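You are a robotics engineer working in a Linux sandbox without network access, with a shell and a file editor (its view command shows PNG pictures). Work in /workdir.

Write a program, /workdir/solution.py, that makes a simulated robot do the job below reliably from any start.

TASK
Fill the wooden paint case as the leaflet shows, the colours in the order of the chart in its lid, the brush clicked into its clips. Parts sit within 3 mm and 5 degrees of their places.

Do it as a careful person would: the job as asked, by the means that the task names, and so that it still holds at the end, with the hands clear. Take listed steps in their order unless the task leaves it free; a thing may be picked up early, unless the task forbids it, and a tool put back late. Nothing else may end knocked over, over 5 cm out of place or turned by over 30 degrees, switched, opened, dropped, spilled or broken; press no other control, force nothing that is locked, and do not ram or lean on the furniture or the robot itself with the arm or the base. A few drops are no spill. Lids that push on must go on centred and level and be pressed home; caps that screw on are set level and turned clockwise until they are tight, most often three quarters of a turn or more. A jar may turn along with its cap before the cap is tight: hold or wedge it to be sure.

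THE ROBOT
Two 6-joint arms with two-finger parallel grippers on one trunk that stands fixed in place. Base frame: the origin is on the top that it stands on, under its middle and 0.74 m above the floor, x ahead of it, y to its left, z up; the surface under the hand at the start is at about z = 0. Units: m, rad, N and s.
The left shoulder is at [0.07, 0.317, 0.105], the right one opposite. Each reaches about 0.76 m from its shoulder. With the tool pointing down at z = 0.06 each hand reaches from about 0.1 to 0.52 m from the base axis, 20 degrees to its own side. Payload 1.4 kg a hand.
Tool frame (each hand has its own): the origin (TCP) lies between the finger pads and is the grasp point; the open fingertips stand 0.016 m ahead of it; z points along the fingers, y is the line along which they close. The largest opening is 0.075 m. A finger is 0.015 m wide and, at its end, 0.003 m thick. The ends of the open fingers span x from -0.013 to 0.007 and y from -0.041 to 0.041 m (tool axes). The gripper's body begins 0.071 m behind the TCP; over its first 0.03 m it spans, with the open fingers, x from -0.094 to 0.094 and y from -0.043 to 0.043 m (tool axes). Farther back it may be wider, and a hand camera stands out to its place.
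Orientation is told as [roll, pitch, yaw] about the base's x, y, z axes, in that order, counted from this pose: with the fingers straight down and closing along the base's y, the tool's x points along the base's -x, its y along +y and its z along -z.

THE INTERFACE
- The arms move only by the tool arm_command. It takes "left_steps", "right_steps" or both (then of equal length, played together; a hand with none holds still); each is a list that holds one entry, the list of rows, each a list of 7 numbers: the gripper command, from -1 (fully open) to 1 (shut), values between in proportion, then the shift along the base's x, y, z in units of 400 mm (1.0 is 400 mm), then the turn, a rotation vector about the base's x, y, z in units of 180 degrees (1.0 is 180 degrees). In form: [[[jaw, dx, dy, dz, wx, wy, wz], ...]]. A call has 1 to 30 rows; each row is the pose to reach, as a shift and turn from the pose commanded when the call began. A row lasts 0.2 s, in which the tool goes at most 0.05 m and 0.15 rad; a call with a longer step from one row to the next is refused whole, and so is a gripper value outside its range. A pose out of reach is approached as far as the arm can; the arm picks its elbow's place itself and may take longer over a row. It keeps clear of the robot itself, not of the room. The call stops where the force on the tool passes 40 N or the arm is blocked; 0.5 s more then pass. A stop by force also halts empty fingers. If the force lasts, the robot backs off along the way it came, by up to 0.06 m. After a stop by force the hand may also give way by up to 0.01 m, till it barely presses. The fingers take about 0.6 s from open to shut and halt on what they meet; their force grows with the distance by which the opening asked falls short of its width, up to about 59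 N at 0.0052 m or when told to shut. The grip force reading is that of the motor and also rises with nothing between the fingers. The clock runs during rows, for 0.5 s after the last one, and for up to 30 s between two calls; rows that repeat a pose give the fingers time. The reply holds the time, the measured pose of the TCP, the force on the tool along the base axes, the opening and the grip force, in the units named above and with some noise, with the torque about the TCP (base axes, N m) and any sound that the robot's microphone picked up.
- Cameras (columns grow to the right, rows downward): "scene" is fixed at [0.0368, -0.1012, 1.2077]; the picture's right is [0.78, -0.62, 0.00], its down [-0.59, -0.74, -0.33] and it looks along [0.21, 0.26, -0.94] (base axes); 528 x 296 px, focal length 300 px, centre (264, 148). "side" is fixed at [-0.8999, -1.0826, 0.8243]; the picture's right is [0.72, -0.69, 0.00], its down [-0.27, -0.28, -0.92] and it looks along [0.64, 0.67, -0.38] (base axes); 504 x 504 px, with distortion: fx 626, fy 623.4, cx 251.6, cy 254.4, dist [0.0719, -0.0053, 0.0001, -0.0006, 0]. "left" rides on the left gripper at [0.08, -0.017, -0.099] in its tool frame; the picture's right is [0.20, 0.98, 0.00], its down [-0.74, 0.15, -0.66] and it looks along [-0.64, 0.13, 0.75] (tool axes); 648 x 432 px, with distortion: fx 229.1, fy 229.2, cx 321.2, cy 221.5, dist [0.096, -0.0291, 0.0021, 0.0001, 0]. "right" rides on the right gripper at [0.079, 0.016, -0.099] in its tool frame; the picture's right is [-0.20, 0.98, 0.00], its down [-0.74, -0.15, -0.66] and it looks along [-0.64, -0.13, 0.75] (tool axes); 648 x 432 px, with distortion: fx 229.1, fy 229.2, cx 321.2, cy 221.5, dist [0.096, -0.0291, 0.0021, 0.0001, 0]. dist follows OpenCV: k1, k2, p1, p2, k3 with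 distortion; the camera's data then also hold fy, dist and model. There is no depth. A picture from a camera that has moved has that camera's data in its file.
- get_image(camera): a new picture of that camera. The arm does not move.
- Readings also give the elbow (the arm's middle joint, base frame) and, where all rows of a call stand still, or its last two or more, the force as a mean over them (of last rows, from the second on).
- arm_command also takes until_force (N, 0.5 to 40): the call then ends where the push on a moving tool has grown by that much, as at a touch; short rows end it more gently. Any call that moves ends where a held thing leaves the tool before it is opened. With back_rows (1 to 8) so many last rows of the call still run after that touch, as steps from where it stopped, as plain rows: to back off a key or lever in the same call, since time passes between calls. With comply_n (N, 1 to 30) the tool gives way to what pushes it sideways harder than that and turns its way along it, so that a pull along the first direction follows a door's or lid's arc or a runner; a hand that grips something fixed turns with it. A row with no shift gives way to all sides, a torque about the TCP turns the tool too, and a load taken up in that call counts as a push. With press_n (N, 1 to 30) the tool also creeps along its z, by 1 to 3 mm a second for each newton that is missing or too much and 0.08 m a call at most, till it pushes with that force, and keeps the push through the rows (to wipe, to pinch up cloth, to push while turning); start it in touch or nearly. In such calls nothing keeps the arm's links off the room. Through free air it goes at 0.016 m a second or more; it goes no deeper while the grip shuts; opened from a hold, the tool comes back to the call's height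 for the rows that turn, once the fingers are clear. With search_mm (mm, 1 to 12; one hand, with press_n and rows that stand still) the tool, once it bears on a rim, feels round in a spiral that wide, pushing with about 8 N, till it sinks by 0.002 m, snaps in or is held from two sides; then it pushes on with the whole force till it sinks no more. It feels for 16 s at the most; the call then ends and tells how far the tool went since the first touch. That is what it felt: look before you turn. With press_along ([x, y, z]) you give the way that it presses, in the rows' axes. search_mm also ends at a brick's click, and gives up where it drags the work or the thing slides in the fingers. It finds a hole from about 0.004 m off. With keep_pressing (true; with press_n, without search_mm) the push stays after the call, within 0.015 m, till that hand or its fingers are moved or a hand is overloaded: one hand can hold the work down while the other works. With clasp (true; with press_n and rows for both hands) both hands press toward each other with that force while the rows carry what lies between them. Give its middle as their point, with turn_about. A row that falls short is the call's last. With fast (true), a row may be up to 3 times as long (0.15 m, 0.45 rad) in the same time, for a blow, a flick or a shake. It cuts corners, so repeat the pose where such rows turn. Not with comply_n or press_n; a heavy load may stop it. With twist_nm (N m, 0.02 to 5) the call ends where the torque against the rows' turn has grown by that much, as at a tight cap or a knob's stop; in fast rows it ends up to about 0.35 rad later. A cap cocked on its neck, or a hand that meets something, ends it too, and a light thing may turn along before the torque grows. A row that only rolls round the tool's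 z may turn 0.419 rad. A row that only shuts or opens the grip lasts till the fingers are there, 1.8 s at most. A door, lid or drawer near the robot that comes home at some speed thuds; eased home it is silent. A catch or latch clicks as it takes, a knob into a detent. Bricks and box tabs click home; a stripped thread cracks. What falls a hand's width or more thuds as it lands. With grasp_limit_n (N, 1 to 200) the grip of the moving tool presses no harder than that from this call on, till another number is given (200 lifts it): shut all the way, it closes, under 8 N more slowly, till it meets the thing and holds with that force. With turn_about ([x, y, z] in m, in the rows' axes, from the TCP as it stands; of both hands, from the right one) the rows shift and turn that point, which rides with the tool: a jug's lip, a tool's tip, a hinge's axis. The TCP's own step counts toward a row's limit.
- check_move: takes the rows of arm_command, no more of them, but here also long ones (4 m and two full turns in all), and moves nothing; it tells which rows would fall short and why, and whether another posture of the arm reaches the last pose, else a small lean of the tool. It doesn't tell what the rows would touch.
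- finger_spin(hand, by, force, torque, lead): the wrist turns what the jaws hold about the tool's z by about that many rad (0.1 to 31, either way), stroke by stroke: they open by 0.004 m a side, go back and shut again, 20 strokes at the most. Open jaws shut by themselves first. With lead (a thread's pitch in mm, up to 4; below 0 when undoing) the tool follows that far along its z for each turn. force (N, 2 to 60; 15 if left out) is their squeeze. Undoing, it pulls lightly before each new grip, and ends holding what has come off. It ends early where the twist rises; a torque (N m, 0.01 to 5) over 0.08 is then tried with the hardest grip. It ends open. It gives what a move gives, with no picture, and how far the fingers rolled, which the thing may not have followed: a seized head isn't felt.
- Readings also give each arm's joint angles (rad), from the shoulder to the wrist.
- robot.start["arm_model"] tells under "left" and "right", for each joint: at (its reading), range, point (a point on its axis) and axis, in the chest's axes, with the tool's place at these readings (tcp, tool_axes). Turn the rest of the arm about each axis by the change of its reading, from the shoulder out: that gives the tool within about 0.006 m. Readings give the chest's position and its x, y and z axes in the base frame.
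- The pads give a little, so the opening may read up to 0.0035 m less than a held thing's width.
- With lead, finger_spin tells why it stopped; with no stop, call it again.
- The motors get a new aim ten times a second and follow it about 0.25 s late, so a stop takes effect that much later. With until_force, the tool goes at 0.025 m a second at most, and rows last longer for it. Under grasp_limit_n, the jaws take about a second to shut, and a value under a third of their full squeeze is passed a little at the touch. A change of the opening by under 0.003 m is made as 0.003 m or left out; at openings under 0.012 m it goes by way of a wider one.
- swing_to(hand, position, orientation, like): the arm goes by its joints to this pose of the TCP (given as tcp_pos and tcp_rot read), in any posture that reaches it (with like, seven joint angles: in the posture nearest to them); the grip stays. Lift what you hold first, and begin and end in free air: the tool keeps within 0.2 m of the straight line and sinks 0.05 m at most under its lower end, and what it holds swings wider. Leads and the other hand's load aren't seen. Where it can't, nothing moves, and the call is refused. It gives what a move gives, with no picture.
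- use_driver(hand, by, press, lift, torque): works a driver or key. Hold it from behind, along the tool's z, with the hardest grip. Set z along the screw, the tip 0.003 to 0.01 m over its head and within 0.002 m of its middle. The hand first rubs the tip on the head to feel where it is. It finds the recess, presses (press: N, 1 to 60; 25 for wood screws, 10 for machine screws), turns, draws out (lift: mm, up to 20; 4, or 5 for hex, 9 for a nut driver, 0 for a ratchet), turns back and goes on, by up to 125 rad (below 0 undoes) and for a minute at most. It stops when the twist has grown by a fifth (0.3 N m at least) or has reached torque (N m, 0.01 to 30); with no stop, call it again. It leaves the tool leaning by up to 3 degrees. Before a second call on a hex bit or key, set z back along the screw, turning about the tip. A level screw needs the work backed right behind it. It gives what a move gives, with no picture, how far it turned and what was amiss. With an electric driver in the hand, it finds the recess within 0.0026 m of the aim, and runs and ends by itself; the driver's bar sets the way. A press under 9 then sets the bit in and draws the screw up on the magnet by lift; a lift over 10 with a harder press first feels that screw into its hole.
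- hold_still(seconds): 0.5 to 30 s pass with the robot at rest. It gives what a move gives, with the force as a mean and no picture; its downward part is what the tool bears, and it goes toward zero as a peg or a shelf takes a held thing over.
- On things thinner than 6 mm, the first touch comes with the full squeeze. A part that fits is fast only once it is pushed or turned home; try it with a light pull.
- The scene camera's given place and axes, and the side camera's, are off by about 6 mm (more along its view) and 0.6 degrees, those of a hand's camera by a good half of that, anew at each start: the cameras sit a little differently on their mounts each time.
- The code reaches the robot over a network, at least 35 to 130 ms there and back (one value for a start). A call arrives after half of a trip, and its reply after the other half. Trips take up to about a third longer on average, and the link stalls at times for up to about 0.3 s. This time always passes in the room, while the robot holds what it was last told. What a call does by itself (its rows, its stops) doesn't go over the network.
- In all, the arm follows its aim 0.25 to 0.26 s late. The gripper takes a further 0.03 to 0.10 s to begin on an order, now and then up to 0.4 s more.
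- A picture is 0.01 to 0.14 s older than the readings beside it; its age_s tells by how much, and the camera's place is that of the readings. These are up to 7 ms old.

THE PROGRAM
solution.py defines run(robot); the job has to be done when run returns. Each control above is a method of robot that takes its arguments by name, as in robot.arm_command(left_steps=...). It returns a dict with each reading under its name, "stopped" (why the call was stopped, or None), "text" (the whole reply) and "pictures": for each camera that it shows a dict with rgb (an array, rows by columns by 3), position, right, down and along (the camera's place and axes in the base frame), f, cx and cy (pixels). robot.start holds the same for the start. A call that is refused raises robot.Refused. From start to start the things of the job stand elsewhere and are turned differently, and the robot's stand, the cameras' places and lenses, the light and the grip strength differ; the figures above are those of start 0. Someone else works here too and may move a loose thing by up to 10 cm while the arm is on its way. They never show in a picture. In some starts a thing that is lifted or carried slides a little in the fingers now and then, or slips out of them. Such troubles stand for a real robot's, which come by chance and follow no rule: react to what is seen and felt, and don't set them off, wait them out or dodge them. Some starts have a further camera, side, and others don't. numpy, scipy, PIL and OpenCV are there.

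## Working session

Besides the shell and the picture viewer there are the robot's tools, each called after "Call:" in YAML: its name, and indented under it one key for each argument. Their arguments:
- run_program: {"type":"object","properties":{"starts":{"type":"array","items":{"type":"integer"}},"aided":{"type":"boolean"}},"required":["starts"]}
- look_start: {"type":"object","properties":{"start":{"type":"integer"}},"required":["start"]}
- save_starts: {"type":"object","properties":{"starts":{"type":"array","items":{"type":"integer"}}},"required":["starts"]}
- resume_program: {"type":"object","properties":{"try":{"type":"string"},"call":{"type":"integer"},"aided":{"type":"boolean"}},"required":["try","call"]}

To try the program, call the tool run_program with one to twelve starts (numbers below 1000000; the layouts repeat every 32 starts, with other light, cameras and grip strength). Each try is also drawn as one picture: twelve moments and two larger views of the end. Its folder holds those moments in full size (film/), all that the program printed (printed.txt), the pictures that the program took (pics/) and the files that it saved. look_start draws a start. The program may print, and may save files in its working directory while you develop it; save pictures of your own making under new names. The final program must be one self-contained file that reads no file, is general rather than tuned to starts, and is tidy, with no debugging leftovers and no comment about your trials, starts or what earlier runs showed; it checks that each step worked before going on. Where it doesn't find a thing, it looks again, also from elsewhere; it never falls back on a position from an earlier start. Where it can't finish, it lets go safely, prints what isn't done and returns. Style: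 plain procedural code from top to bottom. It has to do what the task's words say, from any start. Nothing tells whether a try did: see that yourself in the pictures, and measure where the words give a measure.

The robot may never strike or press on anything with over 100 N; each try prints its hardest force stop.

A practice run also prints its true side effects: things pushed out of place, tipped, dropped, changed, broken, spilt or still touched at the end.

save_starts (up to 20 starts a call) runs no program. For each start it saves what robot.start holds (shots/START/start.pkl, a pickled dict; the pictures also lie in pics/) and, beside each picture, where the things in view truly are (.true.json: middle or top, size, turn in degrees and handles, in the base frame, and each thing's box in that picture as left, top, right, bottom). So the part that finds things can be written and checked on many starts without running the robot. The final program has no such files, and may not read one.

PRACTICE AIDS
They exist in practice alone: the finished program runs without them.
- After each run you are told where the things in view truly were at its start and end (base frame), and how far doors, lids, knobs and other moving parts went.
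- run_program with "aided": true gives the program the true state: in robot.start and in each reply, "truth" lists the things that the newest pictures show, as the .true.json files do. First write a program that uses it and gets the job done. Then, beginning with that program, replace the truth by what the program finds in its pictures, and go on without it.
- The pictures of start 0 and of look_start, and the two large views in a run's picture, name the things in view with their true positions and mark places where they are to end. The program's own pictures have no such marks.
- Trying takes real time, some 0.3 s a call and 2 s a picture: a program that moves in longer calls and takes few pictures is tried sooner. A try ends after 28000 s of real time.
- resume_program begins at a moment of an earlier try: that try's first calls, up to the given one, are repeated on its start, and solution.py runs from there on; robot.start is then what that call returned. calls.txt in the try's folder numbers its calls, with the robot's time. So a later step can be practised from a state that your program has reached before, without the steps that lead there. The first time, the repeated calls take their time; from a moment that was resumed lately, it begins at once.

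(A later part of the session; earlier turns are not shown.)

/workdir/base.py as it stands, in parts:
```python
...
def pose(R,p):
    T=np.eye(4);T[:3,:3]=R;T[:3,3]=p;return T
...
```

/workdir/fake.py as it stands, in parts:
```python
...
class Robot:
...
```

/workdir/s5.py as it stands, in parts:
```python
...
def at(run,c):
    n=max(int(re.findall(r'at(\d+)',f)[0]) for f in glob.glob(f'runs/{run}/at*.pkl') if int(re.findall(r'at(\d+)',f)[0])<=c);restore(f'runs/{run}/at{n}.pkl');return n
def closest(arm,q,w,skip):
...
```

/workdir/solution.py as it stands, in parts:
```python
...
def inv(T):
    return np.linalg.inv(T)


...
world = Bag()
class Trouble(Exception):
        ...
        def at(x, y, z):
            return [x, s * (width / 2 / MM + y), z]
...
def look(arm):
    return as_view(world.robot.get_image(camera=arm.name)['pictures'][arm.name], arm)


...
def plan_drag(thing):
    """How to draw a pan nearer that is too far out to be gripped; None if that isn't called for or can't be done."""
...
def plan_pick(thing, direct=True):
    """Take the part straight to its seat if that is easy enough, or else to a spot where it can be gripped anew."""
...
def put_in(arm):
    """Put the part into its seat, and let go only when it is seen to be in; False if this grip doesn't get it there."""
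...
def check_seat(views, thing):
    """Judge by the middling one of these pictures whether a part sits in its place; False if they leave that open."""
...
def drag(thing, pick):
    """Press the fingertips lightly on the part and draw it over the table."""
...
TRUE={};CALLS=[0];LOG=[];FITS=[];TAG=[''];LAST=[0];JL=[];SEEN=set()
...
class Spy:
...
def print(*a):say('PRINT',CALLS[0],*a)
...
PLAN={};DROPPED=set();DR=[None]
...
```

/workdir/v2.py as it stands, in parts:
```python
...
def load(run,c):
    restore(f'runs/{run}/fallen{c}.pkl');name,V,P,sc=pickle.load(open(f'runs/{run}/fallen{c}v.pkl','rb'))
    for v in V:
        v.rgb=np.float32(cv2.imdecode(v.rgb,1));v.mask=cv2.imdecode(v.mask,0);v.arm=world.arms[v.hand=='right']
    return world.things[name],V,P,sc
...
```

```bash
cd /workdir && cat src/g_find.py src/i_plan.py
```

```text
# ---------------------------------------------------------------- finding things by their colours

def probes(points, *labels):
    """Points of a thing (mm) with the colours that they may show."""
    return np.array(points, float) * MM, np.isin(np.arange(7), labels)


def outline(half_x, half_y, z, count=4):
    along = np.linspace(-1, 1, count)
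    return np.vstack([grid(along * half_x, [-half_y, half_y], [z]), grid([-half_x, half_x], along[1:-1] * half_y, [z])])


def on_lid(x, y, z):
    return apply(LID, grid(x, y, z) * MM) / MM


def on_sheet(y, z):
    return apply(SHEET, grid([0], y, z) * MM) / MM


ROUND = circle(0, 0, 1, 0, 0, 12)[:, :3] / MM
PROBES = {
    'case': [probes(np.vstack([outline(143, 72, 24, 5), outline(100, 30, 10, 3)]), WOOD, PINK),
             probes(on_lid([-140, -50, 50, 140], [12], [146]), WOOD, PINK),
             probes(np.vstack([grid([-120, -40, 40, 120], [-88], [12]), grid([-160, 160], [-50, 0, 50], [12])]), TABLE)],
    'leaflet': [probes(on_sheet(np.linspace(-202, 202, 6), [10, 30]), PALE), probes(on_sheet([-202, 202], [80, 160, 240]), PALE),
                probes(on_sheet([-135, -100, -65, 80, 120], [70]), WOOD, PINK, OTHER),
                probes(grid([-7, -25], np.linspace(-200, 200, 5), [0]), TABLE),
                probes(grid([5, 20], [218, 235], [6]), TABLE), probes(grid([5, 20], [-218, -235], [6]), TABLE)],
    'insert': [probes(np.vstack([outline(106, 66, 10, 5), outline(70, 12, 10, 3)]), PALE),
               probes(np.vstack([outline(116, 76, 6, 5), outline(130, 90, 6)]), TABLE, WOOD)],
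    'eraser': [probes(np.vstack([outline(16, 3, 25), outline(16, 3, 12, 2)]), PINK),
               probes(np.vstack([outline(24, 12, 27), outline(26, 14, 10, 2)]), TABLE, PALE, WOOD, OTHER)],
    'dipper': [probes(np.vstack([ROUND * 17.5, ROUND[::3] * 8]) + [0, 0, 34], PALE, OTHER),
               probes(ROUND * 23 + [0, 0, 34], TABLE, WOOD)],
    'brush': [probes(grid([-50, -30, -10, 10, 30], [0], [0]), GREEN), probes(grid(np.linspace(-78, 37, 12), [0], [0]), GREEN, OTHER),
              probes(grid([45, 55, 65, 75], [0], [0]), WOOD, PINK),
              probes(np.vstack([grid([-75, -55, 55, 75], [-7, 7], [0]), grid([-91, 91], [0], [0])]), TABLE, PALE)],
}


def agreement(kind, views, poses):
    """For each pose and each group of probes, how well the views bear it out (0.5 where unseen)."""
    points = apply(poses, np.vstack([p for p, _ in PROBES[kind]]))
    allowed = np.vstack([np.tile(a, (len(p), 1)) for p, a in PROBES[kind]])
    votes, count = np.zeros((2,) + points.shape[:2])
    centres = poses[:, :3, 3] + [0, 0, .015]
    for view in views:
        ray = view.pose[:3, 3] - centres
        weight = np.minimum(1, (.3 / norm(ray)) ** 2) * np.clip(ray[:, 2] / norm(ray) / .3 - 1, 0, 1)
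        use = np.flatnonzero((weight > .05) & ~hidden(view.pose[None, :3, 3], centres, tall_blocks(kind))[0])
        P = apply(inv(view.pose), points[use])
        labels = view.labels[nearest_pixels(view, pixels(view, P))] * (P[..., 2] > .03)
        votes[use] += weight[use, None] * allowed[np.arange(len(allowed)), labels]
        count[use] += weight[use, None] * (labels > 0)
    share = (votes + .02) / (count + .04)
    ends = np.cumsum([len(p) for p, _ in PROBES[kind]])
    return np.stack([group.mean(1) for group in np.split(share, ends[:-1], 1)], 1)


def vacant(poses, name):
    """Whether these poses lie on the table and off all other things; the brush, once lost, may lie on its rest or the case."""
    balls = np.c_[poses[:, :2, 3], np.full(len(poses), .008), np.full(len(poses), .005)][:, None]
    beneath = ['rest', 'case'] * (name == 'brush' and world.things[name].last is not None)
    others = standing([name] + beneath + [thing.name for thing in contents() if name == 'case' or beneath])[len(BLOCKS['stand']):]
    clear = (distances(balls, others) > 0) & (distances(balls, BLOCKS['stand']) > -.012)
    on_table = (poses[:, :2, 3] @ WALL_NORMALS < world.table_reach - .06 * (name == 'leaflet')).all(1)
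    return clear & on_table & (poses[:, 0, 3] > -.1)


def search(thing, views, height, loose=False):
    """The pose in which the views show this thing best, and its agreement. A loose one may leave its height and slant."""
    points, allowed = PROBES[thing.kind][0]
    points = points + [0, 0, height]
    seeds = []
    for view in views:
        spots = np.argwhere(allowed[view.labels[::2, ::2]])[:, ::-1] * 2.
        if len(spots):
            ground, steep = on_level(view, spots[RANDOM.integers(len(spots), size=min(2000, 3 * len(spots)))], points[:, 2].mean())
            seeds += list(ground[steep > .4])
    seeds = np.reshape(seeds, (-1, 3))
    yaws = RANDOM.uniform(-np.pi, np.pi, len(seeds)) / (3 if thing.kind == 'leaflet' else 1)
    anchor = points[RANDOM.integers(len(points), size=len(seeds))]
    poses = flat(seeds[:, 0], seeds[:, 1], yaws) @ shift(-anchor[:, 0], -anchor[:, 1], height)
    poses = RANDOM.permutation(poses[vacant(poses, thing.name)])[:4000] if len(poses) else poses
    if not len(poses):
        return None, 0
    scores = agreement(thing.kind, views, poses).mean(1)
    size = np.ptp(points[:, :2], axis=0).max()
    for step, keep in enumerate((40, 30, 20, 10, 6, 4, 3, 2, 1)):
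        poses = poses[np.argsort(-scores)[:keep]]
        jolt = RANDOM.normal(size=(len(poses), (20 + 6 * step) * (1 + 3 * loose), 6)) * .65 ** step
        jolt[:, 0] = 0
        tries = poses[:, None] @ motion(jolt * [.12 * size, .12 * size, .01 * loose, 0, .1 * loose, .3])
        scores = agreement(thing.kind, views, tries.reshape(-1, 4, 4)).mean(1) * vacant(tries.reshape(-1, 4, 4), thing.name)
        scores = scores.reshape(tries.shape[:2])
        poses, scores = tries[np.arange(len(poses)), scores.argmax(1)], scores.max(1)
    return poses[0], scores[0]


# The colours of the chart, in its order, as they look where the table looks like TABLE_COLOUR.
CHART = {'yellow': (229, 205, 31), 'orange': (224, 113, 43), 'red': (184, 58, 54), 'pink': (223, 106, 153),
         'purple': (96, 61, 137), 'blue': (53, 78, 159), 'teal': (48, 139, 138), 'green': (68, 129, 64),
         'gold': (178, 134, 52), 'beige': (213, 182, 139), 'brown': (102, 65, 52), 'grey': (119, 119, 121),
         'black': (52, 50, 47), 'white': (236, 231, 223)}
TABLE_COLOUR = np.array([128, 142, 156.])


def labels_at(view, points):
    return view.labels[nearest_pixels(view, project(view, points))]


def colour_misfit(view, rgb, pose):
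    """How far a colour is from each of the chart's, in the light that the table has round this pose.

    The cameras differ a little in gain and cast, and much in their black level.
    """
    warm, green, _ = view.table - tints(TABLE_COLOUR)
    cast = np.exp([warm / 2 - green, 0, -warm / 2 - green])
    ring = apply(level(pose), outline(24, 30, 0, 6) * MM)
    table = sample(view.rgb, project(view, ring))[labels_at(view, ring) == TABLE] / cast
    light = np.percentile(table.mean(1), 75) if len(table) > 4 else .85 * np.exp(view.table[2])
    chart = np.array(list(CHART.values())) / 140
    modes = np.stack([.04 * chart, .1 * (1 - chart), .012 * chart * [1, 0, -1]], 2)
    miss = rgb / cast / light - chart
    return np.sqrt((miss * np.linalg.solve(modes @ modes.swapaxes(1, 2) + np.eye(3) * .012 ** 2, miss[..., None])[..., 0]).sum(1))


def loose_pans(view):
    """Pans that stand on the table in this view, each with its pose and its colour."""
    pans = []
    for patch in paint_patches(view):
        around = labels_at(view, apply(patch.pose, outline(22, 28, 12, 5) * MM))
        if (around == TABLE).sum() >= max(5, .45 * (around != UNSEEN).sum()):
            seen = inv(view.pose) @ patch.pose
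            misfit = colour_misfit(view, patch.colour, patch.pose)
            fit = fit_edges(view, seen, edges_of('pan', seen, white=misfit[-1] == misfit.min()), spread_of(2, 4, 2, 6))
            if fit.support > SUPPORT['pan']:
                pans.append(Bag(view=view, seen=fit.pose, support=fit.support, misfit=misfit))
    return pans



# ---------------------------------------------------------------- finding a part that has been dropped

FACES = np.array([np.eye(4), spin(1, np.pi)] + [spin(axis, angle) for axis in (0, 1) for angle in (np.pi / 2, -np.pi / 2)])


def trace_edges(view):
    """Note the picture's edge pixels and, for eight directions, how far each pixel is from an edge that runs that way.

    The edges of the case and of what sits in it are left out.
    """
    view.telling = view.mask.copy()
    for thing in [world.things['case']] + contents():
        edges = moved_edges(thing.pose, edges_of(thing.kind, inv(view.pose) @ thing.pose))
        edges = edges[in_sight(view, edges[:, :3], standing())]
        ends = project(view, edges[:, None, :3] + edges[:, None, 3:6] * [[-.003], [.003]])
        cv2.polylines(view.telling, np.int32(np.round(ends)), False, 0, 2)
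    smooth = cv2.GaussianBlur(np.sqrt(np.float32(view.rgb) + 10) * 2, (0, 0), .7)
    dx, dy = (cv2.Sobel(smooth, cv2.CV_32F, k, 1 - k) for k in (1, 0))
    channel = (dx ** 2 + dy ** 2).argmax(2)[..., None]
    dx, dy = (np.take_along_axis(d, channel, 2)[..., 0] for d in (dx, dy))
    thin = cv2.Canny(np.int16(16 * dx), np.int16(16 * dy), 40, 80, L2gradient=True) > 0
    view.busy = cv2.blur(np.float32(cv2.dilate(np.uint8(thin), np.ones((3, 3), np.uint8))), (3, 3))
    thin &= view.telling > 0
    view.edge_pixels, angle = np.argwhere(thin)[:, ::-1] * 1., np.arctan2(dy, dx)
    view.to_edge = np.float16([cv2.distanceTransform(np.uint8(~thin | (np.abs(np.sin(angle - way)) < .92)), cv2.DIST_L2, 3)
                               for way in np.arange(8) * np.pi / 8]).clip(0, 99)


def edge_agreement(thing, views, poses, tolerance, count=60):
    """For each pose of a small part, the share of its edges that the views show to within the tolerance."""
    edges = SOLIDS[thing.kind][np.linspace(0, len(SOLIDS[thing.kind]) - 1, count).astype(int)]
    middles = (poses @ BLOCKS[thing.kind][0][0])[:, :3, 3]
    blocks = standing([thing.name])
    found, total = np.full(len(poses), .03 * count), np.full(len(poses), .1 * count)
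    for view in views:
        eye, seen = view.pose[:3, 3], inv(view.pose) @ poses
        P = apply(seen, edges[:, :3])
        uv = pixels(view, P)
        step = pixels(view, apply(seen, edges[:, :3] + 1e-4 * edges[:, 3:6])) - uv
        way = np.round(np.arctan2(step[..., 1], step[..., 0]) * 8 / np.pi).astype(int) % 8
        v, u = nearest_pixels(view, uv)
        weight = np.minimum(1, (.25 / norm(eye - middles)) ** 2) * ~hidden(eye[None], middles + [0, 0, .005], blocks)[0]
        weight = weight[:, None] * showing(edges, apply(inv(poses), [eye])[:, 0]) * view.telling[v, u] * (P[..., 2] > .03)
        found += (weight / (1 + (view.to_edge[way, v, u] * P[..., 2] / view.focal[0] / tolerance) ** 2)).sum(1)
        total += weight.sum(1)
    return found / total


def clutter(thing, views, poses):
    """For each pose of a small part's middle, the share of its faces on which the views show edges or wrong colours."""
    _, half, rounding = BLOCKS[thing.kind][0]
    normals = np.repeat(np.vstack([np.eye(3), -np.eye(3)]), 4, 0)
    points = normals + (1 - np.abs(normals)) * np.tile([[1, 1, 1], [1, -1, -1], [-1, 1, -1], [-1, -1, 1]], (6, 1)) * .42
    points = points * half * ([.92, .92, 1] if rounding else 1)
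    wrong = np.isin(np.arange(7), {'pan': [TABLE, WOOD, PINK, GREEN], 'eraser': [TABLE, PALE, GREEN], 'dipper': []}[thing.kind])
    found, total = np.full(len(poses), .5), np.ones(len(poses))
    for view in views:
        ray = apply(inv(poses), view.pose[None, :3, 3]) - points
        v, u = nearest_pixels(view, project(view, apply(poses, points)))
        weight = np.maximum((ray * normals).sum(2) / norm(ray) - .3, 0) * view.mask[v, u] * np.minimum(1, (.2 / norm(ray)) ** 2)
        odd = np.maximum(view.busy[v, u], wrong[view.labels[v, u]] & ((normals[:, 2] == 0) | (thing.kind != 'pan')))
        found, total = found + (weight * odd).sum(1), total + weight.sum(1)
    return found / total


def top_shown(thing, views, pose):
    """Positive if the views show a part's top where it should be and not on its bottom, negative if the other way round.

    A pan's top is its paint. A dipper's top is open, and looks mottled where its bottom looks even.
    """
    votes, height = [], 2 * BLOCKS[thing.kind][0][1][2]
    for view, (z, side) in [(view, face) for view in views for face in ((height, 1), (0, -1))]:
        points = apply(pose, np.vstack([ROUND, ROUND[::2] / 2]) * (.002 if thing.kind == 'pan' else .014) + [0, 0, z])
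        ray = view.pose[:3, 3] - points.mean(0)
        if side * ray @ pose[:3, 2] > .25 * norm(ray) and in_sight(view, points, standing([thing.name])).all():
            colours = sample(view.rgb, project(view, points))
            if thing.kind == 'pan':
                misfit = colour_misfit(view, colours.mean(0), pose) / 20
                like_top = misfit[-1] - misfit[list(CHART).index(thing.name)]
            else:
                like_top = 5 * (np.log(colours.mean(1) + 10).std() - .095)
            votes.append(side * np.clip(like_top, -.3, .3))
    return np.sum(votes) / (len(votes) + .5)


def pink_shown(thing, views, pose):
    """Positive if most of the views show the eraser's colour at its middle."""
    middle = apply(pose, [[0, 0, .013]])
    votes = [labels_at(view, middle)[0] == PINK for view in views if in_sight(view, middle, standing([thing.name]))[0]]
    return 2 * np.sum(votes) / (len(votes) + .5) - 1


def likely_spots(thing, points, count):
    """Some of these points at random, most of them near where the part fell."""
    chance = np.exp(-norm((points - thing.last[:3, 3])[:, :2]) / .05)
    return points[RANDOM.choice(len(points), count, p=chance / chance.sum())] + RANDOM.normal(size=(count, 3)) * .007


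def lying_on_table(thing, views):
    """For each of a part's faces, the pose on it that the views bear out best, with its agreement."""
    blocks = [(pose, half + .004, rounding) for pose, half, rounding in standing([thing.name])]
    seeds = []
    for view in views:
        points, steep = on_level(view, view.edge_pixels, .012)
        seeds += list(points[(steep > .4) & ~hidden(view.pose[None, :3, 3], points, blocks)[0]])
    seeds = np.reshape(seeds, (-1, 3))
    seeds = seeds[vacant(shift(*seeds.T), thing.name)] if len(seeds) else seeds
    found = []
    for rest in grounded(thing.kind, FACES) if len(seeds) else []:
        poses = flat(*likely_spots(thing, seeds, 1500).T[:2], RANDOM.uniform(-np.pi, np.pi, 1500))
        scores = edge_agreement(thing, views, poses @ rest, .004, 36)
        for step, keep in enumerate((24, 12, 8, 5, 3, 2, 1, 1)):
            poses = poses[np.argsort(-scores)[:keep]]
            jolt = RANDOM.normal(size=(3, len(poses), 24 + 4 * step)) * .68 ** step
            jolt[:, :, 0] = 0
            tries = (poses[:, None] @ flat(.004 * jolt[0], .004 * jolt[1], .25 * jolt[2])).reshape(-1, 4, 4)
            scores = edge_agreement(thing, views, tries @ rest, .0012 + .002 * .6 ** step, 50 + 10 * step)
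            scores = (scores * vacant(tries, thing.name)).reshape(len(poses), -1)
            poses, scores = tries.reshape(len(poses), -1, 4, 4)[np.arange(len(poses)), scores.argmax(1)], scores.max(1)
        found.append((poses[0] @ rest, scores[0]))
    return found


def lying_in_case(thing, views):
    """In the case a part may lie at any slant: the pose that the views bear out best, both ways up, with its agreement."""
    case, (middle, half, _) = world.things['case'], BLOCKS[thing.kind][0]
    seeds = np.vstack([on_level(view, view.edge_pixels, .03)[0] for view in views])
    seeds = seeds[(np.abs(apply(inv(case.pose), seeds)[:, :2]) < [.155, .085]).all(1)]
    if not len(seeds) or norm(seeds - thing.last[:3, 3] * [1, 1, 0]).min() > .15:
        return []
    poses = motion(np.c_[likely_spots(thing, seeds, 32000), Rotation.random(32000, RANDOM).as_rotvec()])
    points = apply(poses, grid(*np.outer(half, [-.9, 0, .9])))
    ground = np.zeros(points.shape[:2])
    for pose, size, _ in [b for other in [case] + contents() for b in placed(other.kind, other.pose) if b[0][2, 2] > .99]:
        ground = np.maximum(ground, (pose[2, 3] + size[2]) * (np.abs(apply(inv(pose), points)[..., :2]) < size[:2]).all(-1))
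    poses = shift(0, 0, (ground - points[..., 2]).max(1) - .003) @ poses
    scores = np.concatenate([edge_agreement(thing, views, part @ inv(middle), .003, 30) - .25 * clutter(thing, views, part)
                             for part in np.split(poses, 16)])
    for step, keep in enumerate((500, 250, 120, 60, 30, 16, 8, 5, 3, 2)):
        poses = poses[np.argsort(-scores)[:keep]]
        jolt = RANDOM.normal(size=(keep, 16 + 6 * step, 6)) * .74 ** step * np.repeat([.0028, .17], 3)
        jolt[:, 0] = 0
        tries = poses[:, None] @ motion(jolt)
        scores = edge_agreement(thing, views, tries.reshape(-1, 4, 4) @ inv(middle), .001 + .002 * .65 ** step, 40 + 10 * step)
        scores -= .5 * clutter(thing, views, tries.reshape(-1, 4, 4))
        poses, scores = tries[np.arange(keep), scores.reshape(keep, -1).argmax(1)], scores.reshape(keep, -1).max(1)
    return [(poses[scores.argmax()] @ flip @ inv(middle), scores.max()) for flip in FACES[:2]]


def search_fallen(thing, views, lying):
    """Of the poses that lying() offers, the one in which the views show a part best; and its agreement."""
    best, insert = (None, 0), world.things['insert']
    for view in [view for view in views if not hasattr(view, 'to_edge')]:
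        fit = insert.done and measure(view, insert, insert.pose, spread_of(2, 1.5, .5, 2))
        if fit and fit.share > .4 and fit.support > SUPPORT['insert']:
            view.pose = insert.pose @ inv(fit.pose)
        trace_edges(view)
    for pose, score in lying(thing, views):
        shown = (pink_shown if thing.kind == 'eraser' else top_shown)(thing, views, pose)
        score += .3 * (shown if thing.kind == 'pan' else min(shown, 0)) - .5 * max(0, norm((pose - thing.last)[:2, 3]) - .15)
        if score > best[1]:
            best = pose, score
    return best


# ---------------------------------------------------------------- planning how a part gets to its place

HOVER = .035
PICK_GAP, PLACE_GAP, SLACK = .008, .002, .002
CASE_PLAY = .042  # how far the case may end from where it stood
LIFTS = np.array([0, .01, .022, HOVER])
HOME, AGAINST, DIPPED, READY, ABOVE = range(5)


def seat(kind, parent, place, leads, tilt, dip, ready, turn=0):
    """The ways into a place in the parent (mm, degrees), each as the poses from HOME to ABOVE and one for drawing back.

    The places have hardly any play. So a part comes down short of its place with its leading end
    tilted in, slides on until that end meets the wall, and levels out along that wall.
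    """
    stages = np.array([[.5, 0, 0], [1.5, dip, 1], [-3, dip, 1], [-3, ready, 1], [-3, HOVER / MM, 1], [0, 25, 0]])
    stages = shift(stages[:, 0] * MM * (tilt > 0), 0, stages[:, 1] * MM) @ spin(1, stages[:, 2] * tilt * DEG)
    home = flat(place[0] * MM, place[1] * MM, 0, place[2] * MM)
    return Bag(parent=parent, home=home @ spin(2, turn * DEG), leads=np.repeat(leads, len(TURNS[kind])) * DEG,
               paths=np.array([home @ spin(2, lead * DEG) @ stages @ spin(2, (turn - lead) * DEG) @ same
                               for lead in leads for same in TURNS[kind]]))


SEATS = {'insert': seat('insert', 'case', (-32.3, 0, 6.5), [180], 1, 12, 25),
         **{name: seat('pan', 'insert', (x, y, 4), (90, 270), 8, 3.7, 12) for name, (x, y) in zip(CHART, WELLS)},
         'first dipper': seat('dipper', 'case', (110, 46, 7.6), (0, 90, 180, 270), 11, 11.3, 19),
         'second dipper': seat('dipper', 'case', (110, -2, 7.6), (0, 90, 180, 270), 11, 11.3, 19),
         'eraser': seat('eraser', 'case', (110, -50, 7.6), (0, 180), 8, 9.4, 18),
         'brush': seat('brush', 'insert', (0, 0, 28), [0], 0, 6, 11, turn=180)}


def strain(arm, tools, widths, blocks, slack=0.):
    """Cost of each series of tool poses: it rises near obstacles and joint limits, and is infinite beyond them."""
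    widths = np.broadcast_to(widths, tools.shape[:-3])
    cost = np.zeros(widths.shape)
    for stage in np.moveaxis(tools, -3, 0):
        live = np.isfinite(cost)
        q = readings_for(arm, stage[live])
        room, margin = clearance(arm, q, widths[live], blocks), np.minimum(q - LOWER, UPPER - q).min(-1)
        here = 3 * np.exp(-np.maximum(room, -slack) / .002) + 3 * np.exp(-np.abs(margin) / .04) + np.abs(q[:, 4])
        cost[live] = np.maximum(cost[live], np.where((room > -slack) & (margin > .02 * (not slack)), here, np.inf))
    return cost


def ways_out(tools):
    """Straight up, or back along the fingers."""
    return np.stack([np.broadcast_to([0., 0., 1.], tools.shape[:-2] + (3,)), -tools[..., :3, 2]])


def pick_costs(arm, thing, poses, grips, blocks, slack=0.):
    """Costs of picking the part up, by way out, pose, turn and grip; and the tool poses."""
    tools = poses[:, None, None] @ TURNS[thing.kind][:, None] @ grips['pose']
    series = along(ways_out(tools)[..., None, :], LIFTS[:, None]) @ tools[..., None, :, :]
    return strain(arm, series, grips['width'] + PICK_GAP, blocks, slack) + grips['cost'], tools


def put_costs(arm, paths, grips, blocks, slack=0.):
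    """Costs of following each path with each grip."""
    return strain(arm, paths[:, None] @ grips['pose'][:, None], grips['width'] + PLACE_GAP, blocks, slack)


def seat_paths(thing):
    place = SEATS[thing.name]
    return world.things[place.parent].pose @ place.paths


def seat_costs(arm, thing):
    return put_costs(arm, seat_paths(thing), GRIPS[thing.kind], obstacles(arm, [thing.name])).min(0)


def free_spots(thing):
    """Paths down to some free spots of the table, and what it costs to take the part on from each to its seat."""
    reach = np.min([norm(CELLS - arm.base[:3, 3]) for arm in world.arms], 0)
    cells = RANDOM.permutation(CELLS[(reach > .17) & (reach < .45) & (CELLS[:, 0] > .12) & (np.abs(CELLS[:, 1]) < .5)])
    yaws = np.arange(0, {'dipper': 1, 'brush': 360}.get(thing.kind, 180), 30) * DEG
    poses = flat(cells[:, :1], cells[:, 1:2], yaws, .004 * (thing.kind == 'brush'))
    points = apply(poses, surface_points(thing.kind))
    blocks = standing([thing.name]) + [block((-160, 160), (-135, 0), (0, 30), pose=world.things['case'].pose)]
    room = distances(as_balls(points), blocks)
    poses = poses.reshape(-1, 4, 4)[np.argsort(-room.ravel(), kind='stable')[:min((room > .012).sum(), 20 * len(yaws))]]
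    onward = 40 + 100 * norm((poses - seat_paths(thing)[0, HOME])[:, :2, 3])
    for arm in world.arms:
        to_seat = seat_costs(arm, thing)
        useful = np.argsort(to_seat + GRIPS[thing.kind]['cost'])[:min(8, np.isfinite(to_seat).sum())]
        if len(useful) and len(poses):
            cost = pick_costs(arm, thing, poses, GRIPS[thing.kind][useful], obstacles(arm, [thing.name]))[0]
            onward = np.minimum(onward, (cost + to_seat[useful]).min((0, 2, 3)))
    return shift(0, 0, LIFTS) @ poses[:, None], onward


def best_pick(thing, grips, later_costs, slack=0.):
    """The cheapest way to pick the part up, given what it costs to go on with each grip; None if there is none."""
    best, pose = None, settled(thing.pose)
    pose = shift(0, 0, max(0, -apply(pose, surface_points(thing.kind))[:, 2].min())) @ pose
    for arm in world.arms:
        cost, tools = pick_costs(arm, thing, pose[None], grips, obstacles(arm, [thing.name]), slack)
        for hold in thing.holds_tried:
            cost += 1.5 * np.exp(-((grips['pose'] - hold)[:, :3, :3] ** 2).sum((1, 2)) / .1)
        least = cost.min((0, 1, 2))
        useful = np.argsort(least)[:min(30, np.isfinite(least).sum())]
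        if len(useful):
            cost = cost[..., useful] + later_costs(arm, useful)
            way, _, turn, k = np.unravel_index(cost.argmin(), cost.shape)
            if cost.min() < (best.cost if best else np.inf):
                tool = tools[0, turn, useful[k]]
                best = Bag(arm=arm, cost=cost.min(), hold=inv(pose) @ tool, grip=grips[useful[k]], way=ways_out(tool)[way])
    return best


def plan_drag(thing):
    """How to draw a pan nearer that is too far out to be gripped; None if that isn't called for or can't be done."""
    way = min([(arm.base - thing.pose)[:3, 3] * [1, 1, 0] for arm in world.arms], key=norm)
    poses = along(way / norm(way), np.linspace(0, .07, 4)[:, None]) @ level(thing.pose)
    if thing.kind != 'pan' or thing.fallen or norm(way) < .66 or not vacant(poses, thing.name).all():
        return None
    grips = dragging_grips(thing.kind)

    def on_the_way(arm, useful):
        return pick_costs(arm, thing, poses, grips[useful], obstacles(arm, [thing.name]))[0].min(0).max(0) - grips['cost'][useful]

    pick = best_pick(thing, grips, on_the_way)
    return pick and Bag(**vars(pick), pull=(poses[-1] - poses[0])[:3, 3])


def plan_pick(thing, direct=True):
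    """Take the part straight to its seat if that is easy enough, or else to a spot where it can be gripped anew."""
    if thing.fallen:
        pick = best_pick(thing, fallen_grips(thing), lambda arm, useful: 0)
        return pick and Bag(**vars(pick), spots=free_spots(thing))
    grips = GRIPS[thing.kind]
    pick = best_pick(thing, grips, lambda arm, useful: seat_costs(arm, thing)[useful]) if direct else None
    if pick:
        pick.spots = None
        if pick.cost < 7:
            return pick
    paths, onward = free_spots(thing)

    def by_spot(arm, useful):
        put = put_costs(arm, (paths[:, None] @ TURNS[thing.kind][:, None]).reshape(-1, len(LIFTS), 4, 4), grips[useful],
                        obstacles(arm, [thing.name]))
        return (put + np.repeat(onward, len(TURNS[thing.kind]))[:, None]).min(0, initial=np.inf) + 3

    detour = best_pick(thing, grips, by_spot)
    for off_centre in (0, .5, -.5, .85, -.85):
        if not pick and not detour and thing.kind in SMALL:
            grips = rough_grips(thing.kind, off_centre)
            detour = best_pick(thing, grips, by_spot)
    if not pick and not detour and thing.kind == 'brush' and thing.last is not None:
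        detour = best_pick(thing, grips, by_spot, slack=.008)  # it has rolled up against something: wedge a finger in
    if detour and (not pick or detour.cost < pick.cost):
        pick, pick.spots = detour, (paths, onward)
    return pick
```

```bash
cd /workdir && cat fake.py | head -80; ls runs | tail -15; ls runs/021_start56 | head -50 | tr '\n' ' '
```

```text
# kinematic stand-in for the robot, for catching programming errors
import pickle,sys,time,numpy as np
import solution as L
class Robot:
    class Refused(Exception):pass
    def __init__(s,n):
        s.start=pickle.load(open(f'shots/{n}/start.pkl','rb'));s.T={h:L.read_tool(s.start,h) for h in('left','right')};s.E={h:L.inv(s.T[h])@L.camera_pose(s.start['pictures'][h]) for h in s.T};s.t=0
    def rep(s):
        r=dict(s.start,clock=s.t,stopped=None,text="")
        for h,T in s.T.items():r[h+'_tcp_pos']=T[:3,3];r[h+'_tcp_rot']=L.Rotation.from_matrix((T@L.DOWN)[:3,:3]).as_euler('xyz')
        return r
    def swing_to(s,hand,position,orientation):s.T[hand]=L.read_tool({'a_tcp_pos':position,'a_tcp_rot':orientation},'a');return s.rep()
    def hold_still(s,seconds):return s.rep()
    def arm_command(s,**k):
        for h in s.T:
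            if h+'_steps' in k:
                r=np.array(k[h+'_steps'][0]);M=L.motion(np.c_[r[:,1:4]*.4,r[:,4:]*np.pi]);d=L.twist(L.inv(np.vstack([np.eye(4)[None],M[:-1]]))@M)
                assert L.norm(d[:,:3]).max()<.05 and L.norm(d[:,3:]).max()<.15 and len(r)<=30
                T=s.T[h].copy();T[:3,:3]=M[-1,:3,:3]@T[:3,:3];T[:3,3]+=M[-1,:3,3];s.T[h]=T;s.t+=.2*len(r)+.5
        return s.rep()
    def get_image(s,camera):
        p=dict(s.start['pictures'][camera])
        if camera in s.T:T=s.T[camera]@s.E[camera];p.update(position=T[:3,3],right=T[:3,0],down=T[:3,1],along=T[:3,2])
        return {'pictures':{camera:p}}
t=time.time();L.run(Robot(int(sys.argv[1])));print(time.time()-t)
020_start52
020_start53
020_start55
021_start36
021_start45
021_start51
021_start54
021_start56
021_start57
021_start58
021_start59
021_start60
021_start61
021_start62
021_start63
at102.pkl at128.pkl at152.pkl at172.pkl at193.pkl at210.pkl at234.pkl at257.pkl at280.pkl at298.pkl at327.pkl at352.pkl at376.pkl at394.pkl at421.pkl at441.pkl at464.pkl at482.pkl at494.pkl at527.pkl at561.pkl at582.pkl at605.pkl at642.pkl at670.pkl at671.pkl at672.pkl at673.pkl at674.pkl at675.pkl at676.pkl at677.pkl at678.pkl at700.pkl at726.pkl at737.pkl at761.pkl at786.pkl at79.pkl at808.pkl at832.pkl at834.pkl at835.pkl at836.pkl at837.pkl at838.pkl at839.pkl at847.pkl at848.pkl at849.pkl 
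```

```bash
cd /workdir && cat > y1.py <<'EOF'
# exercise the dev build (solution.py) on saved states with the kinematic stand-in
import pickle,sys,glob,re,numpy as np,os,traceback
src=open('fake.py').read().split('t=time.time();L.run')[0];exec(src)
def restore(run,c):
    n=max(int(re.findall(r'at(\d+)',f)[0]) for f in glob.glob(f'runs/{run}/at*.pkl') if int(re.findall(r'at(\d+)',f)[0])<=c)
    import __main__;__main__.Bag=L.Bag
    d,T=pickle.load(open(f'runs/{run}/at{n}.pkl','rb'));vars(L.world).update(d);L.TRUE.update(T)
    R=Robot(24);L.world.robot=L.Spy(R)
    for a in L.world.arms:R.T[a.name]=L.forward(a,a.q) if hasattr(L,'forward') else R.T[a.name]
    return R
open('log.txt','w')
R=restore('021_start56',676)
W=L.world;t=W.things['black'];print(t.pose[:3,3],W.case_shift)
L.TAG[0]='x'
v=L.look(W.arms[0])
print('seat',L.check_seat([v],W.things['red']),L.check_seat([v,v,v],W.things['eraser']) if W.things['eraser'].pose is not None else 0)
p=L.plan_drag(t);print(p and p.cost)
if p:
    try:L.drag(t,p)
    except L.Trouble as e:print('T',e)
L.DR[0]=np.random.default_rng(0);L.PLAN['white']='seat'
t=W.things['white'];print(t.pose is None,t.done)
for name in ('white','eraser','brush'):
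    t=W.things[name]
    if t.pose is None:continue
    p=L.plan_pick(t)
    if not p:continue
    L.PLAN[name]='seat' if name!='brush' else 'case'
    t.in_hand=t.gripped=L.inv(p.hold);p.arm.held=t;t.held=True;t.ways_tried=[];p.arm.width=p.grip['width']
    try:L.put_in(p.arm)
    except L.Trouble as e:print('T',e)
    p.arm.held=None;t.held=False
print(open('log.txt').read()[-1500:])
EOF
python3 y1.py 2>&1 | tail -30
```

```text
[0.8 0.5 0. ] [-0.  0.  0.]
seat False False
None
False False
T dropped on purpose
T dropped on purpose
   c1 loc insert (0.41, 0.24) FAILED 
   c1 seat red True n1 OPEN TRUE [60.1 -75.8 -1.5]
   c1 loc case (0.5, 0.28) FAILED 
   c1 loc case (0.51, 0.28) FAILED 
   c1 loc case (0.49, 0.28) FAILED 
   c1 seat eraser False n3 OPEN 
white call 1 ('left', 1.1, 'w', 36, 'lean', 0, '', '') 0.3s
DROP white 2 [225.9 587.5 85.1]
eraser call 3 ('left', 1.1, 'w', 14, 'lean', 0, '', '') 0.2s
DROP eraser 4 [237.4 531.2 77.0]
```

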